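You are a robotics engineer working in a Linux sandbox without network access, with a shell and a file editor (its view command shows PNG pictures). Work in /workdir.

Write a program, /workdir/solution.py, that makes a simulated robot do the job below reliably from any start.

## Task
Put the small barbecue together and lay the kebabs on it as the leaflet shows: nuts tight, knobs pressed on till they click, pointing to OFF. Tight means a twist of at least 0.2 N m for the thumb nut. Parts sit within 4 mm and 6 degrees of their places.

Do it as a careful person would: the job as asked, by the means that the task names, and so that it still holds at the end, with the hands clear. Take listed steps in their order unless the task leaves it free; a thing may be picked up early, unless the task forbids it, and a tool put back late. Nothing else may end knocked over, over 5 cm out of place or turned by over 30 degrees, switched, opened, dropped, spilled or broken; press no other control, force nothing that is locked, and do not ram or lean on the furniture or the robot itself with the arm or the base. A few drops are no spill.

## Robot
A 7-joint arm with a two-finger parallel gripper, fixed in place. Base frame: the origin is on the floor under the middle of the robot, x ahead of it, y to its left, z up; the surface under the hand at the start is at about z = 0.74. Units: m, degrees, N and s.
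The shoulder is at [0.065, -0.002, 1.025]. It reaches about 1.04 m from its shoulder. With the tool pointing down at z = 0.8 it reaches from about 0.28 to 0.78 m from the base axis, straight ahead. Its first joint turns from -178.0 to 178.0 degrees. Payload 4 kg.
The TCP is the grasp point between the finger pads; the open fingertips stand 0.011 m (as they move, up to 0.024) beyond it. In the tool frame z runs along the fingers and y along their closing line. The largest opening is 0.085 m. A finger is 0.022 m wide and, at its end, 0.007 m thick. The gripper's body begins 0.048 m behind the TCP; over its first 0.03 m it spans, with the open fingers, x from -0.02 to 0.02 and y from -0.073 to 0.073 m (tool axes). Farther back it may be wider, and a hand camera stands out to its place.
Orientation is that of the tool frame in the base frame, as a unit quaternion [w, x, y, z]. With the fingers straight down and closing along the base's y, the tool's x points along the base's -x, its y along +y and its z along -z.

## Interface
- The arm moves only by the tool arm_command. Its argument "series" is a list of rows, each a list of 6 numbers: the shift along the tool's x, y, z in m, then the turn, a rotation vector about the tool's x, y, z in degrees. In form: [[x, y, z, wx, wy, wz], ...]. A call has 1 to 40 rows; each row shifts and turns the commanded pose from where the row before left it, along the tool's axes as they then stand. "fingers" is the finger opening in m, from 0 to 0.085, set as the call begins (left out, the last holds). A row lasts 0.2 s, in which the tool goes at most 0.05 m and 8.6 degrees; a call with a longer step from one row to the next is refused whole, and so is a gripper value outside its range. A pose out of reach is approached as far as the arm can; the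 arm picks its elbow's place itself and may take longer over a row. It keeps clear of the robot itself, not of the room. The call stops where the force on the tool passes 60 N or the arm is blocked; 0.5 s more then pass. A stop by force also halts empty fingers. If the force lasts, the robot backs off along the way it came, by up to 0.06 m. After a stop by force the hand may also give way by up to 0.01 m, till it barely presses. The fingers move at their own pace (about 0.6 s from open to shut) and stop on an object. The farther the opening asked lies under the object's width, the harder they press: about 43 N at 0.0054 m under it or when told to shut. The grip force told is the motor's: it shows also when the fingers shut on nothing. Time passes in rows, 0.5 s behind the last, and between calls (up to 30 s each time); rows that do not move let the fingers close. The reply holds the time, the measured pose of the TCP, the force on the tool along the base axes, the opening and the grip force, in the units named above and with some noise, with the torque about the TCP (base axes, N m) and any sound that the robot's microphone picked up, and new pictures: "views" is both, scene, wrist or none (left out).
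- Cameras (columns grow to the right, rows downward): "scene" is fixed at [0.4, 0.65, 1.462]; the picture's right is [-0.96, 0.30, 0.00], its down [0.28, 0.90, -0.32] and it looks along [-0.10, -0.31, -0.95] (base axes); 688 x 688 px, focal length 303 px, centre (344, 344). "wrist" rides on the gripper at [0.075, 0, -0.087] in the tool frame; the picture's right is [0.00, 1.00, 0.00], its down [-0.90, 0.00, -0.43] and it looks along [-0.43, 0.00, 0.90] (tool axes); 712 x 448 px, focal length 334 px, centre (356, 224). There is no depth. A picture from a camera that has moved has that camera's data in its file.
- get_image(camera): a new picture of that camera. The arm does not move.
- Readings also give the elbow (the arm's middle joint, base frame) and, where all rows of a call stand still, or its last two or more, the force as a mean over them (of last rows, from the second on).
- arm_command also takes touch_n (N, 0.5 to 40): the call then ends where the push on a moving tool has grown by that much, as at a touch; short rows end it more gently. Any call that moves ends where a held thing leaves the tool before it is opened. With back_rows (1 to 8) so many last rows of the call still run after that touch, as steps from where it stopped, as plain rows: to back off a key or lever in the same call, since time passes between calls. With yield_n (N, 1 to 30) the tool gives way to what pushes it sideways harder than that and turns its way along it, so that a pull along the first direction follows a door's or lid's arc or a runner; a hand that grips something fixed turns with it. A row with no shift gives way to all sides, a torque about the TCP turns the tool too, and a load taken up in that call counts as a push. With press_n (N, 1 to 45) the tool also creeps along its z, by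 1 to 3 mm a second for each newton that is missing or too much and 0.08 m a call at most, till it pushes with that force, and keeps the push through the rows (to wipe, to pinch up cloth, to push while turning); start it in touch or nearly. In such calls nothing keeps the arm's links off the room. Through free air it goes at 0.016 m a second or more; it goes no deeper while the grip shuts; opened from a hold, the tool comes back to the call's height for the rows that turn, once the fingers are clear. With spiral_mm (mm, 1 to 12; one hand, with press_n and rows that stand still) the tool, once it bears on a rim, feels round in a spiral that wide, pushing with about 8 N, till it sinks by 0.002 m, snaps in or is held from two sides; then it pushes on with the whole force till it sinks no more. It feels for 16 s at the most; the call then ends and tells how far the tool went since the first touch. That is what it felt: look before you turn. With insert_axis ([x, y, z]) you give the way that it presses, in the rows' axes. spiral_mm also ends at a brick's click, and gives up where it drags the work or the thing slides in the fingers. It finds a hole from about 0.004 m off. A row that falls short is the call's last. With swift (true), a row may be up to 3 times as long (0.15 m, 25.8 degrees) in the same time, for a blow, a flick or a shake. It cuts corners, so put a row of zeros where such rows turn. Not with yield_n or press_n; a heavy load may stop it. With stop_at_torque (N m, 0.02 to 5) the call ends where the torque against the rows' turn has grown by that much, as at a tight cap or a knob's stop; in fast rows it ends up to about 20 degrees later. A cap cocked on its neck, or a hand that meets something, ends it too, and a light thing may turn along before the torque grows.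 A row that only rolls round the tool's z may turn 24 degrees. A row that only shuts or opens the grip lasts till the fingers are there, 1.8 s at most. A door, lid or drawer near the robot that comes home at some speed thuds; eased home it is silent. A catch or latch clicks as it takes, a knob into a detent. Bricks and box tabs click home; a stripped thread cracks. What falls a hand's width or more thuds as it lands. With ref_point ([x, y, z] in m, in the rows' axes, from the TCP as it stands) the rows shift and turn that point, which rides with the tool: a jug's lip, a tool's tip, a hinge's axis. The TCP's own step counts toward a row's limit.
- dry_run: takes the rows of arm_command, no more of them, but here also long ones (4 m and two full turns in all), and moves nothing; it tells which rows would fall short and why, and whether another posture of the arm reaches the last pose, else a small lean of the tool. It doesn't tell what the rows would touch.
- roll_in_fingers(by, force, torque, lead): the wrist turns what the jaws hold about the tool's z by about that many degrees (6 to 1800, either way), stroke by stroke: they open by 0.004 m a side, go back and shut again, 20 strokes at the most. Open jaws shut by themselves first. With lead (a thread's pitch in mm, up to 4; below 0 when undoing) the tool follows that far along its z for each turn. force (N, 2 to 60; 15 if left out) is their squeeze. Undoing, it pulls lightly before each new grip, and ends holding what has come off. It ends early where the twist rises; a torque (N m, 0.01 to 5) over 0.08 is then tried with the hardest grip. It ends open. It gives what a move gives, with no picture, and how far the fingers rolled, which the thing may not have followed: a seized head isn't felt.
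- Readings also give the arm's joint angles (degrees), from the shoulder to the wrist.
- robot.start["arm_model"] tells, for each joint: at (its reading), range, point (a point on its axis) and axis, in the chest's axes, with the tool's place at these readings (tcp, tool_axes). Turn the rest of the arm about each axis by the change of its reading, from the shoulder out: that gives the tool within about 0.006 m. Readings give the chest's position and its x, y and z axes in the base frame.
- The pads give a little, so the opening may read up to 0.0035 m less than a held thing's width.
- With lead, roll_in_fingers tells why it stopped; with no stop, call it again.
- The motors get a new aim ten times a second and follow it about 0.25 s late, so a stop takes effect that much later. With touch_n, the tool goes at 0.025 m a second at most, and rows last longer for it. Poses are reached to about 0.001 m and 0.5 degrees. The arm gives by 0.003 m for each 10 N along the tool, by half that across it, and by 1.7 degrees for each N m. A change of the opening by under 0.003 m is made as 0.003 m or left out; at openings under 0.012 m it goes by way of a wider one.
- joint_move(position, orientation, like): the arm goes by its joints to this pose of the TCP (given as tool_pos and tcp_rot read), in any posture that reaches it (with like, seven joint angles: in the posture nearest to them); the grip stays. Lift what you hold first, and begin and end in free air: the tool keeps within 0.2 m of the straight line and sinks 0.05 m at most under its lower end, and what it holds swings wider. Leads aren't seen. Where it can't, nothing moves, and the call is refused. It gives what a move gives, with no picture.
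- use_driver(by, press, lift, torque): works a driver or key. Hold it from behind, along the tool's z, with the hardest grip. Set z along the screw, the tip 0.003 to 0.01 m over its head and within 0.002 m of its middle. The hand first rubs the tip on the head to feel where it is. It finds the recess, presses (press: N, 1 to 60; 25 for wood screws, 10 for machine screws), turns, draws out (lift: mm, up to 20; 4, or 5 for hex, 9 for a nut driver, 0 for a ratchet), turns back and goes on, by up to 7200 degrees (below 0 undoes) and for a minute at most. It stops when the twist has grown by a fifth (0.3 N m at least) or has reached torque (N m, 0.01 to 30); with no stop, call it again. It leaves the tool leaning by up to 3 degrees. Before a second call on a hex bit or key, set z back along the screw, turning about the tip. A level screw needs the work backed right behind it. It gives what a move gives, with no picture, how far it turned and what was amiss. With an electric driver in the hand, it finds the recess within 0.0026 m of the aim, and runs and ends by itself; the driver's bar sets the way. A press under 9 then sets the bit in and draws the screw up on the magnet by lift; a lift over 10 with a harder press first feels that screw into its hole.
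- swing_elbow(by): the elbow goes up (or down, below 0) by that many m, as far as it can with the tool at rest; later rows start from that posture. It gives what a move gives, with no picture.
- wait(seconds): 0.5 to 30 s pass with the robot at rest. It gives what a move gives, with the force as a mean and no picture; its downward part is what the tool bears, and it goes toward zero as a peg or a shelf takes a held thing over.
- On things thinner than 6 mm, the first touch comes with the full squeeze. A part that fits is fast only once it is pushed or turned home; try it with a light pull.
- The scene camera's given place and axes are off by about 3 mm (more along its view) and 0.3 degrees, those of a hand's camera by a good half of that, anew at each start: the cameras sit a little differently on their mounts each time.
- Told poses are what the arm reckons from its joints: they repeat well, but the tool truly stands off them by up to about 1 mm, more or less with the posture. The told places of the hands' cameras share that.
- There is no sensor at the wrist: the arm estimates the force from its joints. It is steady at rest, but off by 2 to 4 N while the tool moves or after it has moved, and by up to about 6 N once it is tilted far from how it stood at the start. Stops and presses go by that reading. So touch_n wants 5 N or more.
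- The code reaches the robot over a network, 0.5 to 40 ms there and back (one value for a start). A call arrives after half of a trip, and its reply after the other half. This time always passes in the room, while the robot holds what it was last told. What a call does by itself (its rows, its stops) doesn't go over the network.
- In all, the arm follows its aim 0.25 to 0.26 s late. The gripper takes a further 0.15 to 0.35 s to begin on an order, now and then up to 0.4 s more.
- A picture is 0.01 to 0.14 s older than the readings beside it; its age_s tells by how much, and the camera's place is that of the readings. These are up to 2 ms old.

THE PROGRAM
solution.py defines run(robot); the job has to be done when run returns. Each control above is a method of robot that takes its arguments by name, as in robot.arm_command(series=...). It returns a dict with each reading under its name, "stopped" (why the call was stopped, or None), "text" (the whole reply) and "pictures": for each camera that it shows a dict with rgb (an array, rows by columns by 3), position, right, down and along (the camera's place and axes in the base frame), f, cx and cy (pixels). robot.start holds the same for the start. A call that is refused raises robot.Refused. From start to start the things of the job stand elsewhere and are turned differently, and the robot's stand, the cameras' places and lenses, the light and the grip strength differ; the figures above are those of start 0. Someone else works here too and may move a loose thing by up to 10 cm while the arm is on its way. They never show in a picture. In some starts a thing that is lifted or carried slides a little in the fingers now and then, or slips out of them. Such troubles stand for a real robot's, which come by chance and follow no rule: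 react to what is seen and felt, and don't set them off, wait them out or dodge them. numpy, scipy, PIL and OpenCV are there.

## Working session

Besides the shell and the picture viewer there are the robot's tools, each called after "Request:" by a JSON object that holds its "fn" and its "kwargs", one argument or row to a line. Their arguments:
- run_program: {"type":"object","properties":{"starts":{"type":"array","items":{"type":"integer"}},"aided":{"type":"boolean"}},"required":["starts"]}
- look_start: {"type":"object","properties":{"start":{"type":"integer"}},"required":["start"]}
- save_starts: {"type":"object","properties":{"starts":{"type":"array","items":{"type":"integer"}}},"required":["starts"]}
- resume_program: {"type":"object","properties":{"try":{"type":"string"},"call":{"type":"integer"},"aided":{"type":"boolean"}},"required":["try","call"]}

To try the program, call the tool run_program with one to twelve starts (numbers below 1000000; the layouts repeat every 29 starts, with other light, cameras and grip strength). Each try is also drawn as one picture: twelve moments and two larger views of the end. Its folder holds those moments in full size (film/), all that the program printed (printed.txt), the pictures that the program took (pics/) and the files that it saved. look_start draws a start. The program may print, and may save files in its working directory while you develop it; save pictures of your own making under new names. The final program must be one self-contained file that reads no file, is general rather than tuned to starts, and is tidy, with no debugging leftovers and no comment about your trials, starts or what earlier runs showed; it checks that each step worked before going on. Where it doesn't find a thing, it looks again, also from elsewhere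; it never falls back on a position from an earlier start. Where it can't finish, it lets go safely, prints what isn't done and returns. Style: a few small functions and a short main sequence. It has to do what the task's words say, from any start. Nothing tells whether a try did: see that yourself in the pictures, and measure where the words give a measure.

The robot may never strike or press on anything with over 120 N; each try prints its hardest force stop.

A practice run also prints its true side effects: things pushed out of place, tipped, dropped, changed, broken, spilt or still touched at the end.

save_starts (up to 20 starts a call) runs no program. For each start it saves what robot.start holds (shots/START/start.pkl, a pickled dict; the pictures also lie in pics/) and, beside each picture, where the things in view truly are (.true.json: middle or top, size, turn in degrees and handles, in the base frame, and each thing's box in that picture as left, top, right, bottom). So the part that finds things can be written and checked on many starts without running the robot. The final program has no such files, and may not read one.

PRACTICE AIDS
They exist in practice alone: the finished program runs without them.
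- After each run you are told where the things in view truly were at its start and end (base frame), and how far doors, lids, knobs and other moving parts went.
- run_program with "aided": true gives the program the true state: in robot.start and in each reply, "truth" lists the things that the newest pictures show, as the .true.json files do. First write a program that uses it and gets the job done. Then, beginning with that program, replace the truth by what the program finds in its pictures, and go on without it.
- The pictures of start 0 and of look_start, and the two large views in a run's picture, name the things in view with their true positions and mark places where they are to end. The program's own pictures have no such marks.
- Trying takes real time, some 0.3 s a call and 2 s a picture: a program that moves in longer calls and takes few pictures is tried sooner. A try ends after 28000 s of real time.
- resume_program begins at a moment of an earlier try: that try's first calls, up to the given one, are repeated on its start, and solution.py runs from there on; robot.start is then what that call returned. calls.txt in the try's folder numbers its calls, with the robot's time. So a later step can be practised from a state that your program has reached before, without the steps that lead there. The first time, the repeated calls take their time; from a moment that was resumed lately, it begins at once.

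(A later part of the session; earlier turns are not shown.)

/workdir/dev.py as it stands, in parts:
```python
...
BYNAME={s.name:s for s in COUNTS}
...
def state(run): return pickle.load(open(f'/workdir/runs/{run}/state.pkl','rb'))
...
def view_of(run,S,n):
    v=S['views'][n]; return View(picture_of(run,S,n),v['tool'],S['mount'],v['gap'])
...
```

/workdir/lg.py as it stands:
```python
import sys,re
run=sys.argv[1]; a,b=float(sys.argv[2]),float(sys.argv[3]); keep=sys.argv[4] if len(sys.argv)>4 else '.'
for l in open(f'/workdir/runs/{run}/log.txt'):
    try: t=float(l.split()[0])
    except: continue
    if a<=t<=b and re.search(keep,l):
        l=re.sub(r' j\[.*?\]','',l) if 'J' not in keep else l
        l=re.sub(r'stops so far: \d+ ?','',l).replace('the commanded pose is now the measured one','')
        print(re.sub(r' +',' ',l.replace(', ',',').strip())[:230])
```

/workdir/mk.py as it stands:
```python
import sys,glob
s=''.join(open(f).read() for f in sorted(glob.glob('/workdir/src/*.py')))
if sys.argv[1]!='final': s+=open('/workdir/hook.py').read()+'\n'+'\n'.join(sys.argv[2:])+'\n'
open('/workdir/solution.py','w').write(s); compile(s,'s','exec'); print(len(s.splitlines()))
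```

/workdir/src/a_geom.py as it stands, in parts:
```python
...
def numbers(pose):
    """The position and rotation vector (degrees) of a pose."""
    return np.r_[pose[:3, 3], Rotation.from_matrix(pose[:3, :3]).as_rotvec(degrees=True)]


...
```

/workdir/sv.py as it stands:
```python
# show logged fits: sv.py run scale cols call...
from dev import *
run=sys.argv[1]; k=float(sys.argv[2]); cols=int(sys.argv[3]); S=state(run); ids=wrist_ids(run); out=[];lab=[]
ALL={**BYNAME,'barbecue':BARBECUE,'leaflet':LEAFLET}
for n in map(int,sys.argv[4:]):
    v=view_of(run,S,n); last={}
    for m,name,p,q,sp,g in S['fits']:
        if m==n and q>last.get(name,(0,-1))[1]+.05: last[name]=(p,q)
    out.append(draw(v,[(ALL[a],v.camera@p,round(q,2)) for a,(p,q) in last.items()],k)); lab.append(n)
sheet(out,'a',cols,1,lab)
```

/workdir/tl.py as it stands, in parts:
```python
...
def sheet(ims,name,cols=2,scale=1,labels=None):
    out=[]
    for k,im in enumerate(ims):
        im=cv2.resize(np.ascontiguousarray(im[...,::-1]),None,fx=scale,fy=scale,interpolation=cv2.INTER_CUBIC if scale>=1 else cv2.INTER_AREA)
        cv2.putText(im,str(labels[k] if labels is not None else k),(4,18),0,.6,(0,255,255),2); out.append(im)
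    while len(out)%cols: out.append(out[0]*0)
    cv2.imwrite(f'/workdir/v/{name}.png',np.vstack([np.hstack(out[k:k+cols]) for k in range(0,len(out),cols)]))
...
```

```bash
cd /workdir && python3 lg.py 015_start78 60 104.4 | cut -c1-200; python3 lg.py 015_start78 104.4 104.6 | head -8; echo; python3 lg.py 015_start60 1140 1181.3 | cut -c1-170; python3 lg.py 015_start60 0 100 mount; python3 lg.py 015_start84 305 333 | cut -c1-170
```

```text
62.9 #25 arm_ 31 {} p[0.4521,0.1398,0.9063] F[-0.5,-2.2,0.4] g0.0853/0.0
62.9 find left burner tube
62.9 found [451.7,145.8,740.0,0.0,0.0,7.4] grasp [0.0,0.0,26.4,-0.0,0.0,0.0] 0.0
65.5 #27 arm_ 5 {'fingers': 0.03} p[0.4522,0.1398,0.9063] F[-0.3,-2.0,0.7] g0.0296/0.0
67.1 #28 arm_ 5 {} p[0.4514,0.1462,0.8115] F[0.3,-1.5,-0.4] g0.0296/0.2
68.5 #30 arm_ 3 {} p[0.452,0.1452,0.7964] F[-0.4,0.9,-0.4] g0.0296/0.0
69.4 #31 arm_ 2 {} p[0.4521,0.1453,0.7967] F[-0.5,0.9,-0.6] g0.0296/0.0
70.3 #32 arm_ 2 {} p[0.4516,0.1455,0.7967] F[-0.4,-0.6,0.0] g0.0296/0.0
72.5 #33 arm_ 8 {'touch_n': 10} p[0.4514,0.1455,0.7664] F[-0.5,0.8,-1.1] g0.0296/0.1
74.4 #34 arm_ 5 {'fingers': 0.0} p[0.4514,0.1454,0.7663] F[-0.5,-0.1,-1.0] g0.0177/43.8
76.0 #35 arm_ 5 {} p[0.4511,0.1452,0.7862] F[0.2,-1.2,-3.1] g0.0177/44.0
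76.0 inspect
76.0 fit 36 burner tube [1.0,-0.1,0.2,-0.1,0.1,0.1] 0.99
76.0 line_up left burner tube
79.8 #37 arm_ 16 {} p[0.4927,-0.0999,0.9064] F[2.0,0.9,-2.2] g0.0177/43.9
80.8 #38 arm_ 2 {} p[0.4935,-0.1001,0.888] F[-0.1,0.9,-0.8] g0.0177/43.9
80.8 inspect
80.8 fit 39 burner tube [-0.0,-0.1,-0.1,0.1,-0.0,-0.1] 0.98
80.8 fit 39 barbecue [0.4,-0.1,0.1,0.0,0.0,0.0] 0.94
82.1 #40 arm_ 3 {} p[0.495,-0.0991,0.8584] F[0.5,-1.4,-1.7] g0.0177/43.9
82.1 inspect
82.1 fit 41 burner tube [-0.0,-0.0,-0.1,0.0,-0.0,-0.2] 0.97
82.1 fit 41 barbecue [0.2,-0.4,0.5,0.0,0.0,0.0] 0.91
83.2 #42 arm_ 2 {} p[0.494,-0.1002,0.8593] F[1.1,-1.0,-1.2] g0.0177/43.7
83.2 inspect
83.2 fit 43 burner tube [-0.2,0.1,-0.8,-0.0,0.5,-0.0] 0.96
83.2 fit 43 barbecue [0.3,-0.3,0.2,0.0,0.0,0.0] 0.92
84.3 #44 arm_ 2 {} p[0.495,-0.1007,0.859] F[2.1,-0.5,-0.6] g0.0177/43.9
84.3 inspect
84.3 fit 45 burner tube [-0.0,0.0,-0.1,0.1,-0.0,-0.2] 0.98
84.3 fit 45 barbecue [0.5,-0.2,0.3,0.0,0.0,0.0] 0.93
84.3 insert
88.5 #46 arm_ 19 {'touch_n': 8} p[0.495,-0.1007,0.8018] F[-1.2,0.2,-0.4] g0.0177/44.0 stopped in row 18: the force on the tool changed by as much as was asked; the commanded pose now lies on the row's
88.5 inspect
88.5 fit 47 burner tube [-1.6,-0.4,1.2,0.2,-0.9,-0.1] 0.82
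88.5 fit 47 burner tube [0.6,-0.5,1.9,-1.8,-6.2,-0.1] 0.97
88.5 SETBACK in insert it does not go into its seat
90.4 #48 arm_ 6 {} p[0.4947,-0.101,0.8692] F[0.5,-1.2,-1.9] g0.0177/43.5
90.4 line_up left burner tube
91.6 #49 arm_ 3 {} p[0.4975,-0.1011,0.8863] F[0.4,0.1,-2.1] g0.0177/44.0
91.6 inspect
91.6 fit 50 burner tube [-0.2,0.1,-0.0,0.1,0.4,-0.1] 0.96
91.6 fit 50 barbecue [0.4,-0.3,0.3,0.0,0.0,-0.0] 0.95
92.9 #51 arm_ 3 {} p[0.4978,-0.0998,0.8566] F[0.6,-0.3,-1.0] g0.0177/44.0
92.9 inspect
92.9 fit 52 burner tube [1.2,-0.1,0.9,-0.0,0.3,-0.0] 0.97
92.9 fit 52 barbecue [0.4,-0.4,0.3,0.0,0.0,0.0] 0.84
94.0 #53 arm_ 2 {} p[0.497,-0.1006,0.8555] F[0.0,-0.3,-1.5] g0.0177/43.8
94.0 inspect
94.0 fit 54 burner tube [1.4,-0.1,1.4,-0.2,-0.1,0.1] 0.98
94.0 fit 54 burner tube [1.6,-0.3,1.9,-0.8,-0.3,0.1] 0.98
94.0 fit 54 barbecue [0.6,-0.3,0.2,0.0,0.0,0.0] 0.81
95.1 #55 arm_ 2 {} p[0.4957,-0.1008,0.8553] F[0.2,0.0,-0.6] g0.0177/43.4
95.1 inspect
95.1 fit 56 burner tube [1.2,0.1,0.8,0.1,0.3,-0.1] 0.97
95.1 fit 56 barbecue [0.3,-0.4,0.2,0.0,0.0,0.0] 0.66
96.2 #57 arm_ 2 {} p[0.4972,-0.1005,0.8556] F[0.5,-0.7,-1.5] g0.0177/43.7
96.2 inspect
96.2 fit 58 burner tube [1.2,-0.1,0.8,0.0,0.2,-0.0] 0.98
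96.2 fit 58 barbecue [0.5,-0.3,0.2,0.0,0.0,0.0] 0.86
96.2 insert
100.2 #59 arm_ 18 {'touch_n': 8} p[0.4963,-0.1001,0.8007] F[0.6,-0.6,-1.4] g0.0177/43.9 stopped in row 16: the force on the tool changed by as much as was asked; the commanded pose now lies on the row
100.2 inspect
100.2 fit 60 burner tube [0.3,0.6,-0.5,-0.3,-1.6,0.3] 0.72
100.2 fit 60 burner tube [1.1,-0.2,2.8,-0.4,-7.8,-0.2] 0.97
100.2 SETBACK in insert it does not go into its seat
102.1 #61 arm_ 6 {} p[0.4962,-0.1006,0.8678] F[0.5,-0.9,-3.1] g0.0177/43.3
102.1 line_up left burner tube
103.2 #62 arm_ 3 {} p[0.4974,-0.0994,0.8831] F[-0.1,0.0,-2.0] g0.0177/43.2
103.2 inspect
103.2 fit 63 burner tube [-0.1,0.2,0.1,-0.1,-0.1,0.1] 0.97
103.2 fit 63 barbecue [-0.2,-0.2,0.0,0.0,0.0,0.1] 0.93
104.5 #64 arm_ 3 {} p[0.4962,-0.1011,0.8537] F[-0.4,-0.8,-0.1] g0.0177/43.8
104.5 inspect
104.5 fit 65 burner tube [1.9,-0.1,1.4,0.3,-0.5,-0.2] 1.0
104.5 fit 65 burner tube [2.6,-0.2,2.2,-0.6,-0.9,-0.1] 0.99
104.5 fit 65 barbecue [0.3,-0.2,0.6,0.0,0.0,-0.0] 0.89
104.5 SETBACK in line_up it has slid too far in the jaws
104.5 recover left burner tube
104.5 set_down left burner tube

1140.5 #287 arm_ 5 {'fingers': 0.085} p[0.4766,0.1123,0.9377] F[0.8,-0.1,-0.2] g0.0853/0.2
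1140.5 confirm front right thumb nut
1140.5 fit 288 barbecue [0.2,0.2,-0.1,0.0,0.0,0.0] 0.88
1140.5 fit 288 thumb nut [0.4,-0.3,0.2,0.1,-0.0,-0.0] 0.95
1140.5 do left gas knob
1140.5 pick left gas knob
1140.5 find left gas knob
1140.5 found [428.0,34.0,740.0,0.0,0.0,91.0] grasp [0.0,0.0,26.6,-0.0,0.0,0.0] 0.0
1150.9 #289 arm_ 40 {} p[0.4302,0.0348,0.907] F[0.4,-0.3,0.1] g0.0853/0.0
1151.8 #290 arm_ 2 {} p[0.4282,0.0339,0.9061] F[0.9,-0.7,0.1] g0.0853/0.0
1151.8 find left gas knob
1151.8 found [428.2,33.8,740.0,0.0,0.0,92.4] grasp [0.0,0.0,26.6,-0.0,0.0,0.0] 0.0
1155.3 #292 arm_ 5 {'fingers': 0.041} p[0.4282,0.034,0.9062] F[0.9,-0.6,0.1] g0.0409/0.0
1156.8 #293 arm_ 5 {} p[0.4273,0.0342,0.8116] F[0.1,-1.0,-0.2] g0.0409/0.0
1158.1 #295 arm_ 3 {} p[0.4282,0.0343,0.7968] F[0.3,-0.3,-0.3] g0.0409/0.1
1160.3 #296 arm_ 8 {'touch_n': 10} p[0.4281,0.0342,0.7667] F[1.1,-1.3,-0.1] g0.0409/0.1
1162.2 #297 arm_ 5 {'fingers': 0.0} p[0.4281,0.0342,0.7669] F[1.3,-0.8,0.5] g0.0319/37.1
1163.9 #298 arm_ 6 {} p[0.4282,0.0343,0.7873] F[0.4,-0.4,1.0] g0.0319/36.7
1163.9 inspect
1163.9 fit 299 gas knob [-0.5,0.2,-0.5,-0.1,-0.2,0.1] 0.98
1163.9 line_up left gas knob
1170.3 #300 arm_ 28 {} p[0.3166,0.2398,0.9076] F[0.6,-0.6,-0.1] g0.0319/36.9
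1171.4 #301 arm_ 3 {} p[0.316,0.2396,0.858] F[-0.3,0.2,-0.1] g0.0319/36.8
1171.4 inspect
1171.4 fit 302 gas knob [-0.5,0.2,0.1,0.1,-0.5,0.2] 1.0
1171.4 fit 302 barbecue [-0.5,0.1,0.1,0.0,0.0,0.1] 0.93
1172.9 #303 arm_ 4 {} p[0.3156,0.2396,0.827] F[0.3,-1.5,-0.3] g0.0319/36.3
1172.9 inspect
1172.9 fit 304 gas knob [-0.7,0.3,-0.4,0.0,-0.7,0.4] 0.91
1172.9 fit 304 gas knob [-0.7,0.3,-0.7,0.1,-1.6,0.5] 0.91
1172.9 fit 304 barbecue [0.7,-0.1,0.4,0.0,0.0,-0.1] 0.99
1174.1 #305 arm_ 2 {} p[0.3178,0.2404,0.8271] F[-0.2,-0.4,0.1] g0.0319/37.6
1174.1 inspect
1174.1 fit 306 gas knob [-0.7,0.2,-0.5,-0.0,-0.7,0.4] 0.96
1174.1 fit 306 barbecue [0.7,-0.1,0.3,0.0,0.0,-0.1] 0.99
1174.1 insert
1176.0 #307 arm_ 6 {'touch_n': 8} p[0.3167,0.2399,0.8111] F[-2.1,-0.9,1.5] g0.0319/35.8
1176.0 inspect
1176.0 fit 308 gas knob [-0.4,0.2,-0.1,0.0,-0.2,-0.3] 0.44
1176.0 fit 308 gas knob [2.9,-1.7,3.4,0.8,-22.2,31.0] 0.41
1176.0 SETBACK in inspect it is not seen in the jaws
1176.0 SETBACK in insert it is not seen in the jaws
1177.3 #309 arm_ 3 {} p[0.3175,0.2405,0.8277] F[0.1,-0.6,-0.6] g0.0319/36.9
1177.3 line_up left gas knob
1178.7 #310 arm_ 4 {} p[0.3178,0.2402,0.8874] F[0.3,-1.2,-0.1] g0.0319/36.8
1179.8 #311 arm_ 3 {} p[0.3168,0.2411,0.8572] F[1.0,0.3,0.0] g0.0319/36.7
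1179.8 inspect
1179.8 fit 312 gas knob [-0.5,0.2,0.1,0.0,-0.3,0.2] 0.99
1179.8 fit 312 barbecue [-0.7,0.0,0.2,0.0,0.0,0.1] 0.87
1181.3 #313 arm_ 4 {} p[0.3167,0.2394,0.8263] F[-0.3,-0.7,0.5] g0.0319/36.4
1181.3 inspect
1181.3 fit 314 gas knob [-0.7,0.2,-0.4,-0.0,-0.6,0.3] 0.96
1181.3 fit 314 barbecue [-0.2,-0.1,0.4,0.0,0.0,0.0] 0.91
55.3 mount [0.8,-0.2,-2.5,0.1,0.0,-0.0] bbq [461.8,277.9,739.1,0.0,0.0,38.9] [1,2,2,2,2,2,2,4]
307.3 #178 arm_ 15 {} p[0.4773,0.081,0.9079] F[-1.2,0.4,0.2] g0.0853/0.0
307.3 find back left thumb nut
307.3 found [480.9,83.9,740.0,0.0,0.0,0.0] grasp [-3.5,-2.0,28.6,4.7,-17.6,29.8] 1.9
311.4 #180 arm_ 5 {'fingers': 0.034} p[0.4775,0.081,0.9079] F[-1.2,0.7,0.1] g0.0344/0.1
312.7 #181 arm_ 4 {} p[0.477,0.0824,0.8332] F[-0.7,-0.3,-1.7] g0.0344/0.1
313.6 #182 arm_ 2 {} p[0.4775,0.0817,0.8135] F[-0.7,0.5,-1.7] g0.0344/0.1
314.9 #184 arm_ 2 {} p[0.4771,0.0818,0.7985] F[-1.7,1.2,-2.1] g0.0344/0.1
315.8 #185 arm_ 2 {} p[0.4772,0.0817,0.7988] F[-1.8,1.2,-2.0] g0.0344/0.0
316.7 #186 arm_ 2 {} p[0.4766,0.0823,0.7988] F[-1.6,1.0,-1.6] g0.0344/0.1
318.9 #187 arm_ 8 {'touch_n': 10} p[0.4768,0.0817,0.7688] F[-2.3,0.4,-1.6] g0.0344/0.1
320.8 #188 arm_ 5 {'fingers': 0.0} p[0.4769,0.0817,0.7689] F[-2.1,0.5,-1.2] g0.026/41.5
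322.6 #189 arm_ 6 {} p[0.477,0.0822,0.7887] F[0.3,-0.4,-2.5] g0.026/42.1
322.6 inspect
322.6 fit 190 thumb nut [-0.0,-0.3,0.4,-0.0,0.2,0.0] 0.95
322.6 line_up back left thumb nut
325.5 #191 arm_ 11 {} p[0.3643,0.1711,0.9064] F[-0.4,-1.2,-3.6] g0.026/42.1
329.3 #192 arm_ 16 {} p[0.7319,0.3786,0.9073] F[-0.8,0.1,-0.1] g0.026/42.2
329.3 inspect
329.3 fit 193 thumb nut [-0.1,-0.3,0.2,-0.1,-0.0,0.0] 0.9
329.3 fit 193 thumb nut [0.6,-0.3,3.2,-3.1,2.7,0.0] 0.94
329.3 fit 193 barbecue [-0.8,-0.5,0.0,0.0,0.0,0.1] 0.48
330.7 #194 arm_ 3 {} p[0.7323,0.3768,0.8777] F[-0.8,-0.7,-1.1] g0.026/41.8
330.7 inspect
330.7 fit 195 thumb nut [-0.0,-0.0,0.3,-0.2,0.1,0.0] 0.89
330.7 fit 195 thumb nut [2.8,0.6,6.2,-1.4,-1.9,0.0] 0.92
330.7 fit 195 barbecue [-0.6,-0.3,0.0,0.0,0.0,0.0] 0.39
330.7 insert
332.5 #196 arm_ 5 {'touch_n': 8} p[0.7331,0.3777,0.8639] F[-1.9,0.1,-0.3] g0.026/41.8 stopped in row 5: the force on the tool changed by as much as was asked; the command
332.5 inspect
332.5 fit 197 thumb nut [-0.0,-0.3,0.3,-0.0,-0.0,0.0] 0.95
332.5 left [0.5,0.0,1.1,0.1,0.3,0.1]
332.5 screw_down
```

```bash
cd /workdir && python3 sv.py 015_start78 1 2 45 47 && cp v/a.png v/b.png && python3 sv.py 015_start60 1 2 306 308 && python3 -c "
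import cv2,numpy as np
a,b=cv2.imread('v/b.png'),cv2.imread('v/a.png'); cv2.imwrite('v/a.png',np.vstack([a,b]))"; cat xlib.py | head -30; grep -h " roll " runs/015_start62/log.txt | sed -E 's/, /,/g' | cut -c1-330 | head -4;  grep -B1 -m1 " roll " runs/015_start62/log.txt | head -1
```

```text
import numpy as np, pickle
from scipy.spatial.transform import Rotation as Rot
CAM=np.array([0.075,0,-0.087])
CAMR=np.array([[0,-0.902,-0.4316],[1,0,0],[0,-0.4316,0.902]])  # columns right, down, along in tool
class Arm:
    def __init__(s,robot):
        s.r=robot; s.last=robot.start; s.shots=[]
    @property
    def p(s): return np.array(s.last['tool_pos'],float)
    @property
    def R(s):
        q=s.last['tcp_rot']; return Rot.from_quat([q[1],q[2],q[3],q[0]]).as_matrix()
    def rows(s,p,R,step=0.045,turn=8.0):
        p0,R0=s.p,s.R
        rv=Rot.from_matrix(R0.T@R).as_rotvec()
        n=int(max(1,np.ceil(np.linalg.norm(p-p0)/step),np.ceil(np.degrees(np.linalg.norm(rv))/turn)))
        out=[]
        for i in range(n):
            Ri=R0@Rot.from_rotvec(rv*i/n).as_matrix()
            out.append([*map(float,Ri.T@(p-p0)/n),*map(float,np.degrees(rv)/n)])
        return out
    def go(s,p,R=None,step=0.045,turn=8.0,**kw):
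        R=s.R if R is None else R
        rows=s.rows(np.array(p,float),R,step,turn)
        while rows:
            s.last=s.r.arm_command(series=rows[:40],**kw); rows=rows[40:]
            if s.last['stopped']: print('STOP',s.last['stopped']); break
        return s.last
    def shot(s,cam='wrist'):
        r=s.r.get_image(camera=cam); p=r['pictures'][cam]
  368.5   #195 roll 0 {'by': 1800,'force': 15,'torque': 0.3,'lead': 1.0} p[0.6824,0.0946,0.8605] F[-0.3,0.6,1.4] g0.0384/0.0 j[21.5,55.0,32.1,58.3,-27.4,73.5,-154.7] fingers rolled: 890.0 strokes: 6
  427.7   #196 roll 0 {'by': 1800,'force': 15,'torque': 0.3,'lead': 1.0} p[0.6817,0.0948,0.8592] F[-0.6,1.7,1.0] g0.038/0.1 j[23.3,55.3,35.8,59.4,-30.5,73.3,-163.4] fingers rolled: 730.0 strokes: 5
  490.9   #197 roll 0 {'by': 1800,'force': 15,'torque': 0.3,'lead': 1.0} p[0.6818,0.0949,0.8586] F[0.8,0.9,1.4] g0.038/0.1 j[7.8,52.7,-1.4,58.1,0.8,69.1,-9.6] fingers rolled: 541.0 strokes: 6 stopped: the twist at the wrist rose to the torque asked for
  590.2   #224 roll 0 {'by': 1800,'force': 15,'torque': 0.3,'lead': 1.0} p[0.6692,-0.1811,0.8607] F[-0.8,1.2,-0.3] g0.0388/0.0 j[-1.8,57.3,39.3,56.2,-34.1,76.7,-161.7] fingers rolled: 900.0 strokes: 6
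  305.0   #194 arm_ 2 {} p[0.6813, 0.0942, 0.8621] F[-0.7, 0.6, 2.3] g0.034/0.1 j[3.1, 53.4, -13.0, 57.6, 11.3, 70.1, -6.2]
```

View /workdir/v/a.png

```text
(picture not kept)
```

```bash
cd /workdir && cat > a.py <<'EOF'
from dev import *
out=[]
for run,n in (('015_start78',45),('015_start78',47),('015_start78',60)):
    S=state(run); v=view_of(run,S,n)
    im=np.uint8(255*(v.rgb[340:448,290:410]/255.)**.55)
    out.append(cv2.resize(im,None,fx=4,fy=4,interpolation=cv2.INTER_CUBIC))
sheet(out,'a',3,1,[45,47,60])
S=state('015_start78')
for n in (45,47,58,60):
    print(n,[t for t in S['truth'][n] if t['name'] not in BYNAME or t['centre'][2]>.77])
print(numbers(S['barbecue']))
EOF
python3 a.py | cut -c1-700; python3 lg.py 015_start78 0 100 mount; python3 lg.py 015_start79 60 200 'insert|touch_n.: 8|left the|SETB|found' | cut -c1-150
```

```text
45 [{'name': 'burner tube', 'centre': [0.496, -0.101, 0.843], 'size': [0.02, 0.159, 0.02], 'yaw': -94.0, 'tilt': 0, 'foot_top_z': [0.833, 0.853]}]
47 [{'name': 'burner tube', 'centre': [0.495, -0.101, 0.788], 'size': [0.02, 0.159, 0.02], 'yaw': -94.0, 'tilt': 7, 'foot_top_z': [0.769, 0.808]}]
58 [{'name': 'burner tube', 'centre': [0.496, -0.1, 0.842], 'size': [0.02, 0.159, 0.02], 'yaw': -94.0, 'tilt': 2, 'foot_top_z': [0.832, 0.853]}]
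60 [{'name': 'burner tube', 'centre': [0.495, -0.1, 0.79], 'size': [0.02, 0.159, 0.02], 'yaw': -94.0, 'tilt': 8, 'foot_top_z': [0.768, 0.811]}]
[ 0.48987435 -0.16165735  0.7390931   0.          0.         -4.01192407]
50.7 mount [-0.9,0.8,-2.5,0.2,-0.2,-0.2] bbq [489.9,-161.7,739.1,0.0,0.0,-4.0] [1,2,2,2,2,2,1,4]
64.5 found [109.4,549.4,740.0,0.0,0.0,52.8] grasp [0.0,0.0,26.4,-0.0,0.0,0.0] 0.0
79.2 #39 arm_ 19 {} p[0.1311,0.4896,0.8272] F[0.1,-0.9,-0.6] g0.0/31.0 stopped in row 5: the held thing left the tool;
79.2 SETBACK in line_up stopped in row 5: the held thing left the tool;
85.4 found [125.9,530.7,740.0,0.0,0.0,52.9] grasp [45.0,0.0,26.4,-0.0,0.0,0.0] 1.8
87.1 found [125.6,530.6,740.0,0.0,0.0,53.0] grasp [45.0,0.0,26.4,-0.0,0.0,0.0] 1.8
108.3 insert
112.6 #61 arm_ 18 {'touch_n': 8} p[0.4416,0.4466,0.7928] F[0.2,0.2,3.3] g0.0179/38.5
112.6 SETBACK in inspect it is not seen in the jaws
112.6 SETBACK in insert it is not seen in the jaws
116.8 insert
121.1 #68 arm_ 18 {'touch_n': 8} p[0.4423,0.4474,0.7926] F[-0.1,0.0,3.6] g0.0179/39.0
121.1 SETBACK in inspect it is not seen in the jaws
121.1 SETBACK in insert it is not seen in the jaws
126.3 insert
130.8 #77 arm_ 19 {'touch_n': 8} p[0.4409,0.4459,0.7926] F[-0.5,-1.7,4.3] g0.0175/39.0
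130.8 SETBACK in insert it does not go into its seat
148.9 #85 arm_ 6 {'touch_n': 8} p[0.4581,0.0284,0.7669] F[0.8,0.3,2.2] g0.0175/39.2 stopped in row 6: the force on the tool changed by as much as was 
155.1 found [149.7,503.5,740.0,0.0,0.0,41.3] grasp [0.0,0.0,26.4,-0.0,0.0,0.0] 0.0
164.7 found [150.1,503.1,740.0,0.0,0.0,41.1] grasp [0.0,0.0,26.4,-0.0,0.0,0.0] 0.0
190.2 insert
194.6 #114 arm_ 18 {'touch_n': 8} p[0.4046,0.4175,0.7921] F[-0.3,0.2,1.3] g0.0175/38.6 stopped in row 18: the force on the tool changed by as much as 
```

View /workdir/v/a.png

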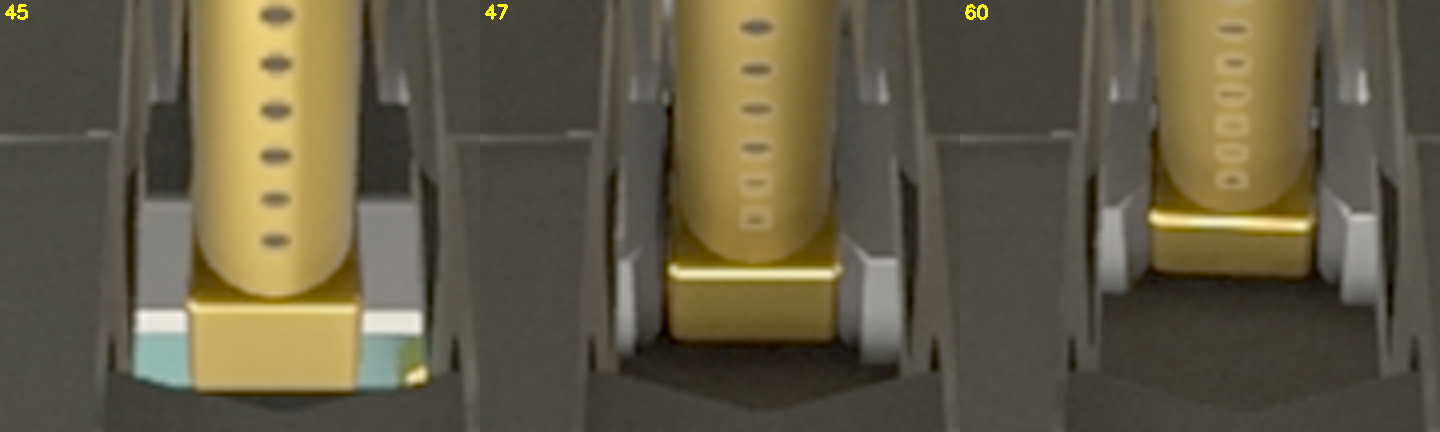

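```bash
cd /workdir && cat > t13.py <<'EOF'
# parts that were ever tilted on the table; seat errors at the end (from truth)
from dev import *
for run in sys.argv[1:]:
    S=state(run); T=S['truth']; seen={}
    for n in sorted(T):
        for t in T[n]:
            if t['name'] in BYNAME and t.get('tilt',0)>12: seen.setdefault((t['name'],round(t['tilt'],-1),t['foot_top_z'][0]),n)
    print(run[4:],list(seen.items())[:6])
EOF
python3 t13.py $(ls runs | grep 015_); grep -c "SETBACK in insert" runs/015*/log.txt | tr '\n' ' '; grep -h "SETBACK in insert" runs/015*/log.txt | cut -c9- | sort | uniq -c; ls runs/015_start62; grep -h "  left \[" runs/015*/log.txt | python3 -c "
import sys,numpy as np
a=np.array([eval(l.split('left')[1]) for l in sys.stdin]); print(len(a),abs(a).max(0),a.std(0).round(2))"
```

```text
start60 [(('gas knob', 30, 0.82), 323)]
start62 [(('burner tube', 10, 0.77), 41)]
start64 [(('burner tube', 20, 0.767), 51)]
start65 []
start66 []
start71 []
start75 []
start77 []
start78 []
start79 [(('burner tube', 90, 0.74), 43), (('burner tube', 90, 0.76), 55), (('burner tube', 90, 0.86), 58), (('burner tube', 90, 0.831), 60), (('burner tube', 90, 0.766), 62), (('burner tube', 90, 0.767), 83)]
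start80 []
start84 [(('skewer rail', 30, 0.759), 157)]
runs/015_start60/log.txt:2 runs/015_start62/log.txt:1 runs/015_start64/log.txt:2 runs/015_start65/log.txt:0 runs/015_start66/log.txt:0 runs/015_start71/log.txt:0 runs/015_start75/log.txt:0 runs/015_start77/log.txt:1 runs/015_start78/log.txt:2 runs/015_start79/log.txt:3 runs/015_start80/log.txt:0 runs/015_start84/log.txt:8      16 SETBACK in insert it does not go into its seat
      3 SETBACK in insert it is not seen in the jaws
calls.txt
film
film.png
log.txt
pics
printed.txt
solution.py
state.pkl
161 [6.7 2.1 3.9 1.3 2.3 4.4] [1.08 0.51 1.12 0.31 0.46 0.49]
```

```bash
cd /workdir && python3 mk.py dev '
def run(robot):
    def show(tag):
        r=robot.get_image(camera="wrist"); print(tag,[(t["centre"],t["tilt"],t["foot_top_z"]) for t in r["truth"] if t["name"]=="burner tube" and t["centre"][2]>.76])
    show("before"); robot.arm_command(series=[REST]*5,fingers=0.03); show("open")
'; sed -n 44,49p runs/015_start78/calls.txt | cut -c1-120
```

```text
1508
44 84.3 s arm_command
45 84.3 s get_image
46 88.5 s arm_command
47 88.6 s get_image
48 90.4 s arm_command
49 91.6 s arm_command
```

Request:
{"fn": "resume_program", "kwargs": {
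  "try": "015_start78",
  "call": 46,
  "aided": true
}}

```text
start 78: the program ran to its end; ended at 91 s after 3 calls; force stops 0; side effects: none; picture: runs/016_start78/film.png
truly, at the start (base frame, m): burner tube middle [0.432, 0.207, 0.75], turned -101.0 degrees; flame cover middle [0.634, 0.174, 0.754], turned -87.0 degrees; burner tube middle [0.452, 0.146, 0.75], turned -83.0 degrees; flame cover middle [0.625, 0.057, 0.754], turned 75.0 degrees; skewer rail middle [0.456, 0.405, 0.755], turned -150.0 degrees; skewer rail middle [0.536, 0.252, 0.755], turned -3.0 degrees; lamb kebab middle [0.423, -0.599, 0.756], turned -112.0 degrees; lamb kebab middle [0.461, -0.502, 0.756], turned -112.0 degrees; chicken kebab middle [0.404, -0.647, 0.756], turned -112.0 degrees; chicken kebab middle [0.442, -0.55, 0.756], turned -112.0 degrees; gas knob middle [0.269, -0.251, 0.75], turned 74.0 degrees; gas knob middle [0.324, 0.041, 0.75], turned 162.0 degrees; thumb nut middle [0.259, -0.128, 0.748], turned 67.0 degrees; thumb nut middle [0.393, 0.053, 0.748], turned -3.0 degrees; thumb nut middle [0.36, -0.372, 0.748], turned 166.0 degrees; thumb nut middle [0.639, -0.337, 0.748], turned -166.0 degrees
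truly, at the end (base frame, m): burner tube middle [0.432, 0.207, 0.75], turned -101.0 degrees; flame cover middle [0.634, 0.174, 0.754], turned -87.0 degrees; burner tube middle [0.495, -0.1, 0.776], turned -94.0 degrees; skewer rail middle [0.456, 0.405, 0.755], turned -150.0 degrees; skewer rail middle [0.536, 0.252, 0.755], turned -3.0 degrees; lamb kebab middle [0.423, -0.599, 0.756], turned -112.0 degrees; lamb kebab middle [0.461, -0.502, 0.756], turned -112.0 degrees; chicken kebab middle [0.404, -0.647, 0.756], turned -112.0 degrees; chicken kebab middle [0.442, -0.55, 0.756], turned -112.0 degrees; gas knob middle [0.269, -0.251, 0.75], turned 74.0 degrees; gas knob middle [0.324, 0.041, 0.75], turned 162.0 degrees; thumb nut middle [0.259, -0.128, 0.748], turned 67.0 degrees; thumb nut middle [0.393, 0.053, 0.748], turned -3.0 degrees; thumb nut middle [0.36, -0.372, 0.748], turned 166.0 degrees; thumb nut middle [0.639, -0.337, 0.748], turned -166.0 degrees; leaflet middle [0.839, -0.202, 0.873], turned -91.0 degrees
before [([0.495, -0.101, 0.788], 7, [0.769, 0.808])]
open [([0.495, -0.1, 0.776], 0, [0.766, 0.786])]
```

```bash
cd /workdir && python3 mk.py dev '
def run(robot):
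    robot.start["pictures"]={"wrist":robot.get_image(camera="wrist")["pictures"]["wrist"]}
    arm=Arm(robot); home=arm.pose
    def show(tag):
        r=arm.reply; print(tag,round(r["time"]),_mm(inverse(home)@arm.pose),r["force"],r["ft_torque"],r["finger_gap"],r["joint angles"][6],[l for l in r["text"].split("\n") if l.split(":")[0] in ("fingers rolled","strokes","stopped","heard")])
    def truth():
        r=robot.get_image(camera="wrist"); print([(t["centre"],t["yaw"],t["tilt"]) for t in r["truth"] if t["name"]=="thumb nut" and t["centre"][2]>.8])
    truth()
    for by in (60,60,90,90,120):
        arm.follow(between(arm.polar,to_polar(home@frame(rz=-by/2)),0.01,8)); arm.settle(home@frame(rz=-by/2)); show("at")
        arm.call("roll_in_fingers",by=by,force=15,torque=.3,lead=1); arm.aim=arm.pose; show(by); truth()
'
```

```text
1515
```

Request:
{"fn": "resume_program", "kwargs": {
  "try": "015_start84",
  "call": 202,
  "aided": true
}}

```text
start 84: the program ran to its end; ended at 403 s after 30 calls; force stops 0; side effects: none; picture: runs/017_start84/film.png
truly, at the start (base frame, m): burner tube middle [0.478, 0.547, 0.75], turned -83.0 degrees; flame cover middle [0.77, 0.561, 0.754], turned -97.0 degrees; burner tube middle [0.486, 0.503, 0.75], turned -83.0 degrees; flame cover middle [0.591, 0.445, 0.754], turned 107.0 degrees; skewer rail middle [0.577, 0.736, 0.755], turned 165.0 degrees; skewer rail middle [0.644, 0.625, 0.755], turned 4.0 degrees; lamb kebab middle [0.71, -0.224, 0.756], turned -81.0 degrees; lamb kebab middle [0.693, -0.122, 0.756], turned -81.0 degrees; chicken kebab middle [0.718, -0.276, 0.756], turned -81.0 degrees; chicken kebab middle [0.701, -0.173, 0.756], turned -81.0 degrees; gas knob middle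 [0.549, 0.019, 0.75], turned -173.0 degrees; gas knob middle [0.721, -0.011, 0.75], turned -75.0 degrees; thumb nut middle [0.457, 0.289, 0.748], turned 41.0 degrees; thumb nut middle [0.463, 0.376, 0.748], turned 59.0 degrees; thumb nut middle [0.48, 0.084, 0.748], turned 151.0 degrees; thumb nut middle [0.477, 0.177, 0.748], turned 80.0 degrees
truly, at the end (base frame, m): flame cover middle [0.655, 0.292, 0.804], turned -83.0 degrees; flame cover middle [0.67, 0.17, 0.804], turned 98.0 degrees; skewer rail middle [0.57, 0.219, 0.84], turned -83.0 degrees; skewer rail middle [0.754, 0.244, 0.84], turned 98.0 degrees; lamb kebab middle [0.71, -0.224, 0.756], turned -81.0 degrees; lamb kebab middle [0.693, -0.122, 0.756], turned -81.0 degrees; chicken kebab middle [0.718, -0.276, 0.756], turned -81.0 degrees; chicken kebab middle [0.701, -0.173, 0.756], turned -81.0 degrees; gas knob middle [0.549, 0.019, 0.75], turned -173.0 degrees; gas knob middle [0.721, -0.011, 0.75], turned -75.0 degrees; thumb nut middle [0.457, 0.289, 0.748], turned 41.0 degrees; thumb nut middle [0.736, 0.38, 0.842], turned 104.0 degrees; thumb nut middle [0.477, 0.177, 0.748], turned 80.0 degrees; leaflet middle [1.031, 0.159, 0.873], turned -94.0 degrees
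[([0.736, 0.38, 0.843], 159.0, 0)]
at 343 [0.6, -0.7, -0.4, 0.1, 0.0, -30.1] [-2.0, -0.2, -1.4] [0.07, -0.39, -0.33] 0.0348 29.2 []
60 350 [1.3, -0.2, -0.2, 0.1, -0.1, 30.4] [-2.9, -0.3, -0.7] [0.03, -0.49, -0.3] 0.0396 -29.9 ['fingers rolled: 60.0', 'strokes: 1']
[([0.736, 0.38, 0.843], 104.0, 0)]
at 356 [-0.3, 0.1, 0.4, 0.1, -0.1, -30.4] [-0.2, 0.7, -1.6] [-0.2, -0.2, -0.13] 0.0396 29.4 []
60 362 [0.8, -0.9, -0.2, 0.1, -0.2, 29.9] [-1.5, -0.2, -0.7] [-0.03, -0.22, -0.29] 0.0388 -29.6 ['fingers rolled: 60.0', 'strokes: 1']
[([0.736, 0.38, 0.843], 45.0, 0)]
at 366 [0.1, -0.2, -0.1, 0.1, 0.0, -44.8] [-1.8, 0.7, -0.3] [-0.21, -0.42, -0.27] 0.0384 43.6 []
90 374 [1.4, -0.4, 0.4, -0.2, 0.1, 45.1] [-1.1, -0.5, -1.2] [-0.02, -0.21, -0.09] 0.0404 -44.4 ['fingers rolled: 90.0', 'strokes: 2']
[([0.736, 0.38, 0.842], -44.0, 0)]
at 380 [-0.2, 0.7, 0.2, -0.2, -0.0, -44.9] [-0.2, -1.5, -0.5] [0.05, -0.18, -0.38] 0.0404 43.6 []
90 388 [0.0, -0.4, 0.9, 0.1, 0.4, 45.0] [-0.4, 0.1, -1.2] [0.09, -0.34, -0.35] 0.0404 -44.1 ['fingers rolled: 90.0', 'strokes: 2']
[([0.736, 0.38, 0.842], -130.0, 0)]
at 394 [-0.0, -0.0, -0.4, -0.1, 0.1, -60.3] [-1.1, -0.3, -0.5] [0.1, -0.25, -0.32] 0.0404 58.7 []
120 402 [2.0, 0.2, -0.7, 0.4, -0.0, 59.8] [0.3, -0.5, -2.2] [0.18, -0.1, -0.2] 0.04 -58.5 ['fingers rolled: 120.0', 'strokes: 2']
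[([0.736, 0.38, 0.842], 104.0, 0)]
```

```bash
cd /workdir && python3 lg.py 015_start84 195 300 'insert|touch_n.: 8|spiral|SETB|found|left \[|fit .* skewer|line_up' | cut -c1-150 | head -48; for s in 62 64 77; do echo $s; python3 lg.py 015_start$s 60 260 'SETBACK in insert|touch_n.: 8|found|left \[' | cut -c1-110 | head -9; done
```

```text
197.3 insert
200.7 #117 arm_ 13 {'touch_n': 8} p[0.6679,0.1697,0.8158] F[-0.8,-0.7,3.2] g0.05/41.4
200.7 left [-0.5,-0.4,0.7,0.1,0.3,0.0]
207.7 found [644.0,626.0,740.0,0.0,0.0,4.2] grasp [40.1,-2.2,32.8,7.5,-47.9,-3.4] 12.6
212.7 found [644.2,625.3,740.0,0.0,0.0,4.2] grasp [40.1,-2.2,32.8,7.5,-47.9,-3.4] 12.6
225.6 fit 134 skewer rail [-0.2,-0.4,0.1,0.2,-0.2,0.0] 0.99
225.6 line_up back skewer rail
235.3 fit 137 skewer rail [-0.1,-0.3,0.1,0.1,-0.2,0.0] 0.97
236.7 fit 139 skewer rail [-0.2,-0.3,0.1,-0.0,-0.2,0.0] 0.97
236.7 insert
239.0 #140 arm_ 8 {'touch_n': 8} p[0.7487,0.2831,0.8578] F[-1.0,-0.5,2.3] g0.004/39.0
239.0 fit 141 skewer rail [-0.1,-0.3,0.0,-0.0,-0.3,0.0] 0.97
239.0 left [0.5,0.2,0.6,-0.2,-0.0,0.1]
245.4 fit 145 skewer rail [0.6,-0.4,0.3,-0.1,-0.2,0.2] 0.96
245.4 found [576.9,735.8,740.0,0.0,0.0,165.5] grasp [2.8,10.6,38.8,17.8,48.5,169.0] 17.2
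254.3 found [577.1,735.4,740.0,0.0,0.0,165.5] grasp [2.8,10.6,38.8,17.8,48.5,169.0] 17.2
267.9 fit 157 skewer rail [-0.0,0.2,-0.6,0.1,0.2,-0.0] 0.96
267.9 line_up front skewer rail
286.1 fit 162 skewer rail [-0.1,0.4,-0.6,0.3,-0.0,0.0] 0.91
286.1 fit 162 skewer rail [0.4,0.4,0.2,0.4,-1.7,0.1] 0.95
287.5 fit 164 skewer rail [-0.1,0.3,-0.6,0.3,-0.1,0.0] 0.96
288.7 fit 166 skewer rail [-0.1,0.3,-0.7,0.3,0.0,0.0] 0.94
289.8 fit 168 skewer rail [-0.1,0.3,-0.6,0.3,-0.1,0.0] 0.9
289.8 fit 168 skewer rail [0.4,0.4,0.1,0.4,-1.5,0.1] 0.93
291.1 fit 170 skewer rail [-0.1,0.3,-0.6,0.3,-0.0,0.0] 0.95
292.2 insert
294.4 #172 arm_ 8 {'touch_n': 8} p[0.5705,0.2164,0.868] F[-2.3,-0.9,1.1] g0.004/39.0
294.4 fit 173 skewer rail [-0.1,0.3,-0.5,0.2,0.1,0.1] 0.91
294.4 fit 173 skewer rail [-0.1,0.3,-0.7,0.3,0.1,0.1] 0.91
294.4 left [-0.1,0.3,1.0,0.2,-0.3,-0.1]
62
83.8 #40 arm_ 19 {'touch_n': 8} p[0.5861,0.0232,0.8124] F[0.2,0.2,-1.1] g0.0176/48.9 stopped in row 14: the fo
83.8 SETBACK in insert it does not go into its seat
93.2 #47 arm_ 19 {'touch_n': 8} p[0.5881,0.0234,0.79] F[-0.7,0.5,4.4] g0.0176/49.5
93.2 left [-1.5,0.5,2.7,-0.1,-0.5,-0.2]
99.7 found [480.3,269.6,740.0,0.0,0.0,-3.2] grasp [0.0,0.0,26.4,-0.0,0.0,0.0] 0.0
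103.1 found [480.3,269.2,740.0,0.0,0.0,-2.9] grasp [0.0,0.0,26.4,-0.0,0.0,0.0] 0.0
129.7 #74 arm_ 19 {'touch_n': 8} p[0.5801,-0.1008,0.7924] F[-0.4,1.7,2.0] g0.0176/49.0
129.7 left [0.3,-0.5,1.0,-0.4,0.2,-0.2]
136.0 found [669.3,279.6,740.0,0.0,0.0,-0.3] grasp [20.0,0.0,24.1,-0.0,0.0,0.0] 0.8
64
72.2 found [339.2,176.3,740.0,0.0,0.0,136.2] grasp [-0.0,-0.0,26.4,-0.0,-0.0,180.0] 0.0
100.3 #50 arm_ 19 {'touch_n': 8} p[0.4552,-0.1494,0.8144] F[-1.1,0.5,-1.6] g0.0176/39.6 stopped in row 13: the
100.3 SETBACK in insert it does not go into its seat
110.3 #58 arm_ 19 {'touch_n': 8} p[0.4558,-0.1494,0.7901] F[0.3,-1.1,5.1] g0.0176/39.7
110.3 left [-1.7,0.3,2.1,0.3,0.6,-0.1]
116.8 found [295.2,20.6,740.0,0.0,0.0,34.0] grasp [1.4,0.0,27.2,-0.0,6.0,0.0] 0.5
119.5 found [294.7,20.7,740.0,0.0,0.0,34.0] grasp [1.4,0.0,27.2,-0.0,6.0,0.0] 0.5
144.2 #83 arm_ 18 {'touch_n': 8} p[0.4536,-0.2723,0.7926] F[-2.9,-1.0,4.9] g0.0179/39.7
144.2 left [-0.8,0.4,0.3,-0.2,0.2,-0.0]
77
80.9 #39 arm_ 19 {'touch_n': 8} p[0.5717,0.2264,0.7921] F[-0.5,0.1,3.0] g0.0177/36.8
80.9 left [-0.4,0.3,-0.3,-0.4,-0.1,0.1]
87.7 found [609.1,398.8,740.0,0.0,0.0,173.0] grasp [45.0,-0.0,26.4,-0.0,-0.0,180.0] 1.8
90.5 found [609.3,399.5,740.0,0.0,0.0,172.7] grasp [22.8,-0.0,27.7,18.8,-0.0,179.0] 2.0
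110.8 found [598.6,450.6,740.0,0.0,0.0,16.9] grasp [0.0,-5.6,31.5,16.0,0.0,0.0] 8.0
113.5 found [598.8,450.4,740.0,0.0,0.0,16.9] grasp [-45.0,0.0,26.4,-0.0,0.0,0.0] 1.8
136.5 #78 arm_ 18 {'touch_n': 8} p[0.5583,0.0951,0.7937] F[-1.4,0.8,-1.1] g0.0177/37.2
136.5 left [0.8,-0.6,1.5,-0.1,0.1,-0.1]
142.7 found [398.1,658.4,740.0,0.0,0.0,19.1] grasp [-1.1,0.0,25.0,-0.0,-6.0,-0.0] 0.5
```

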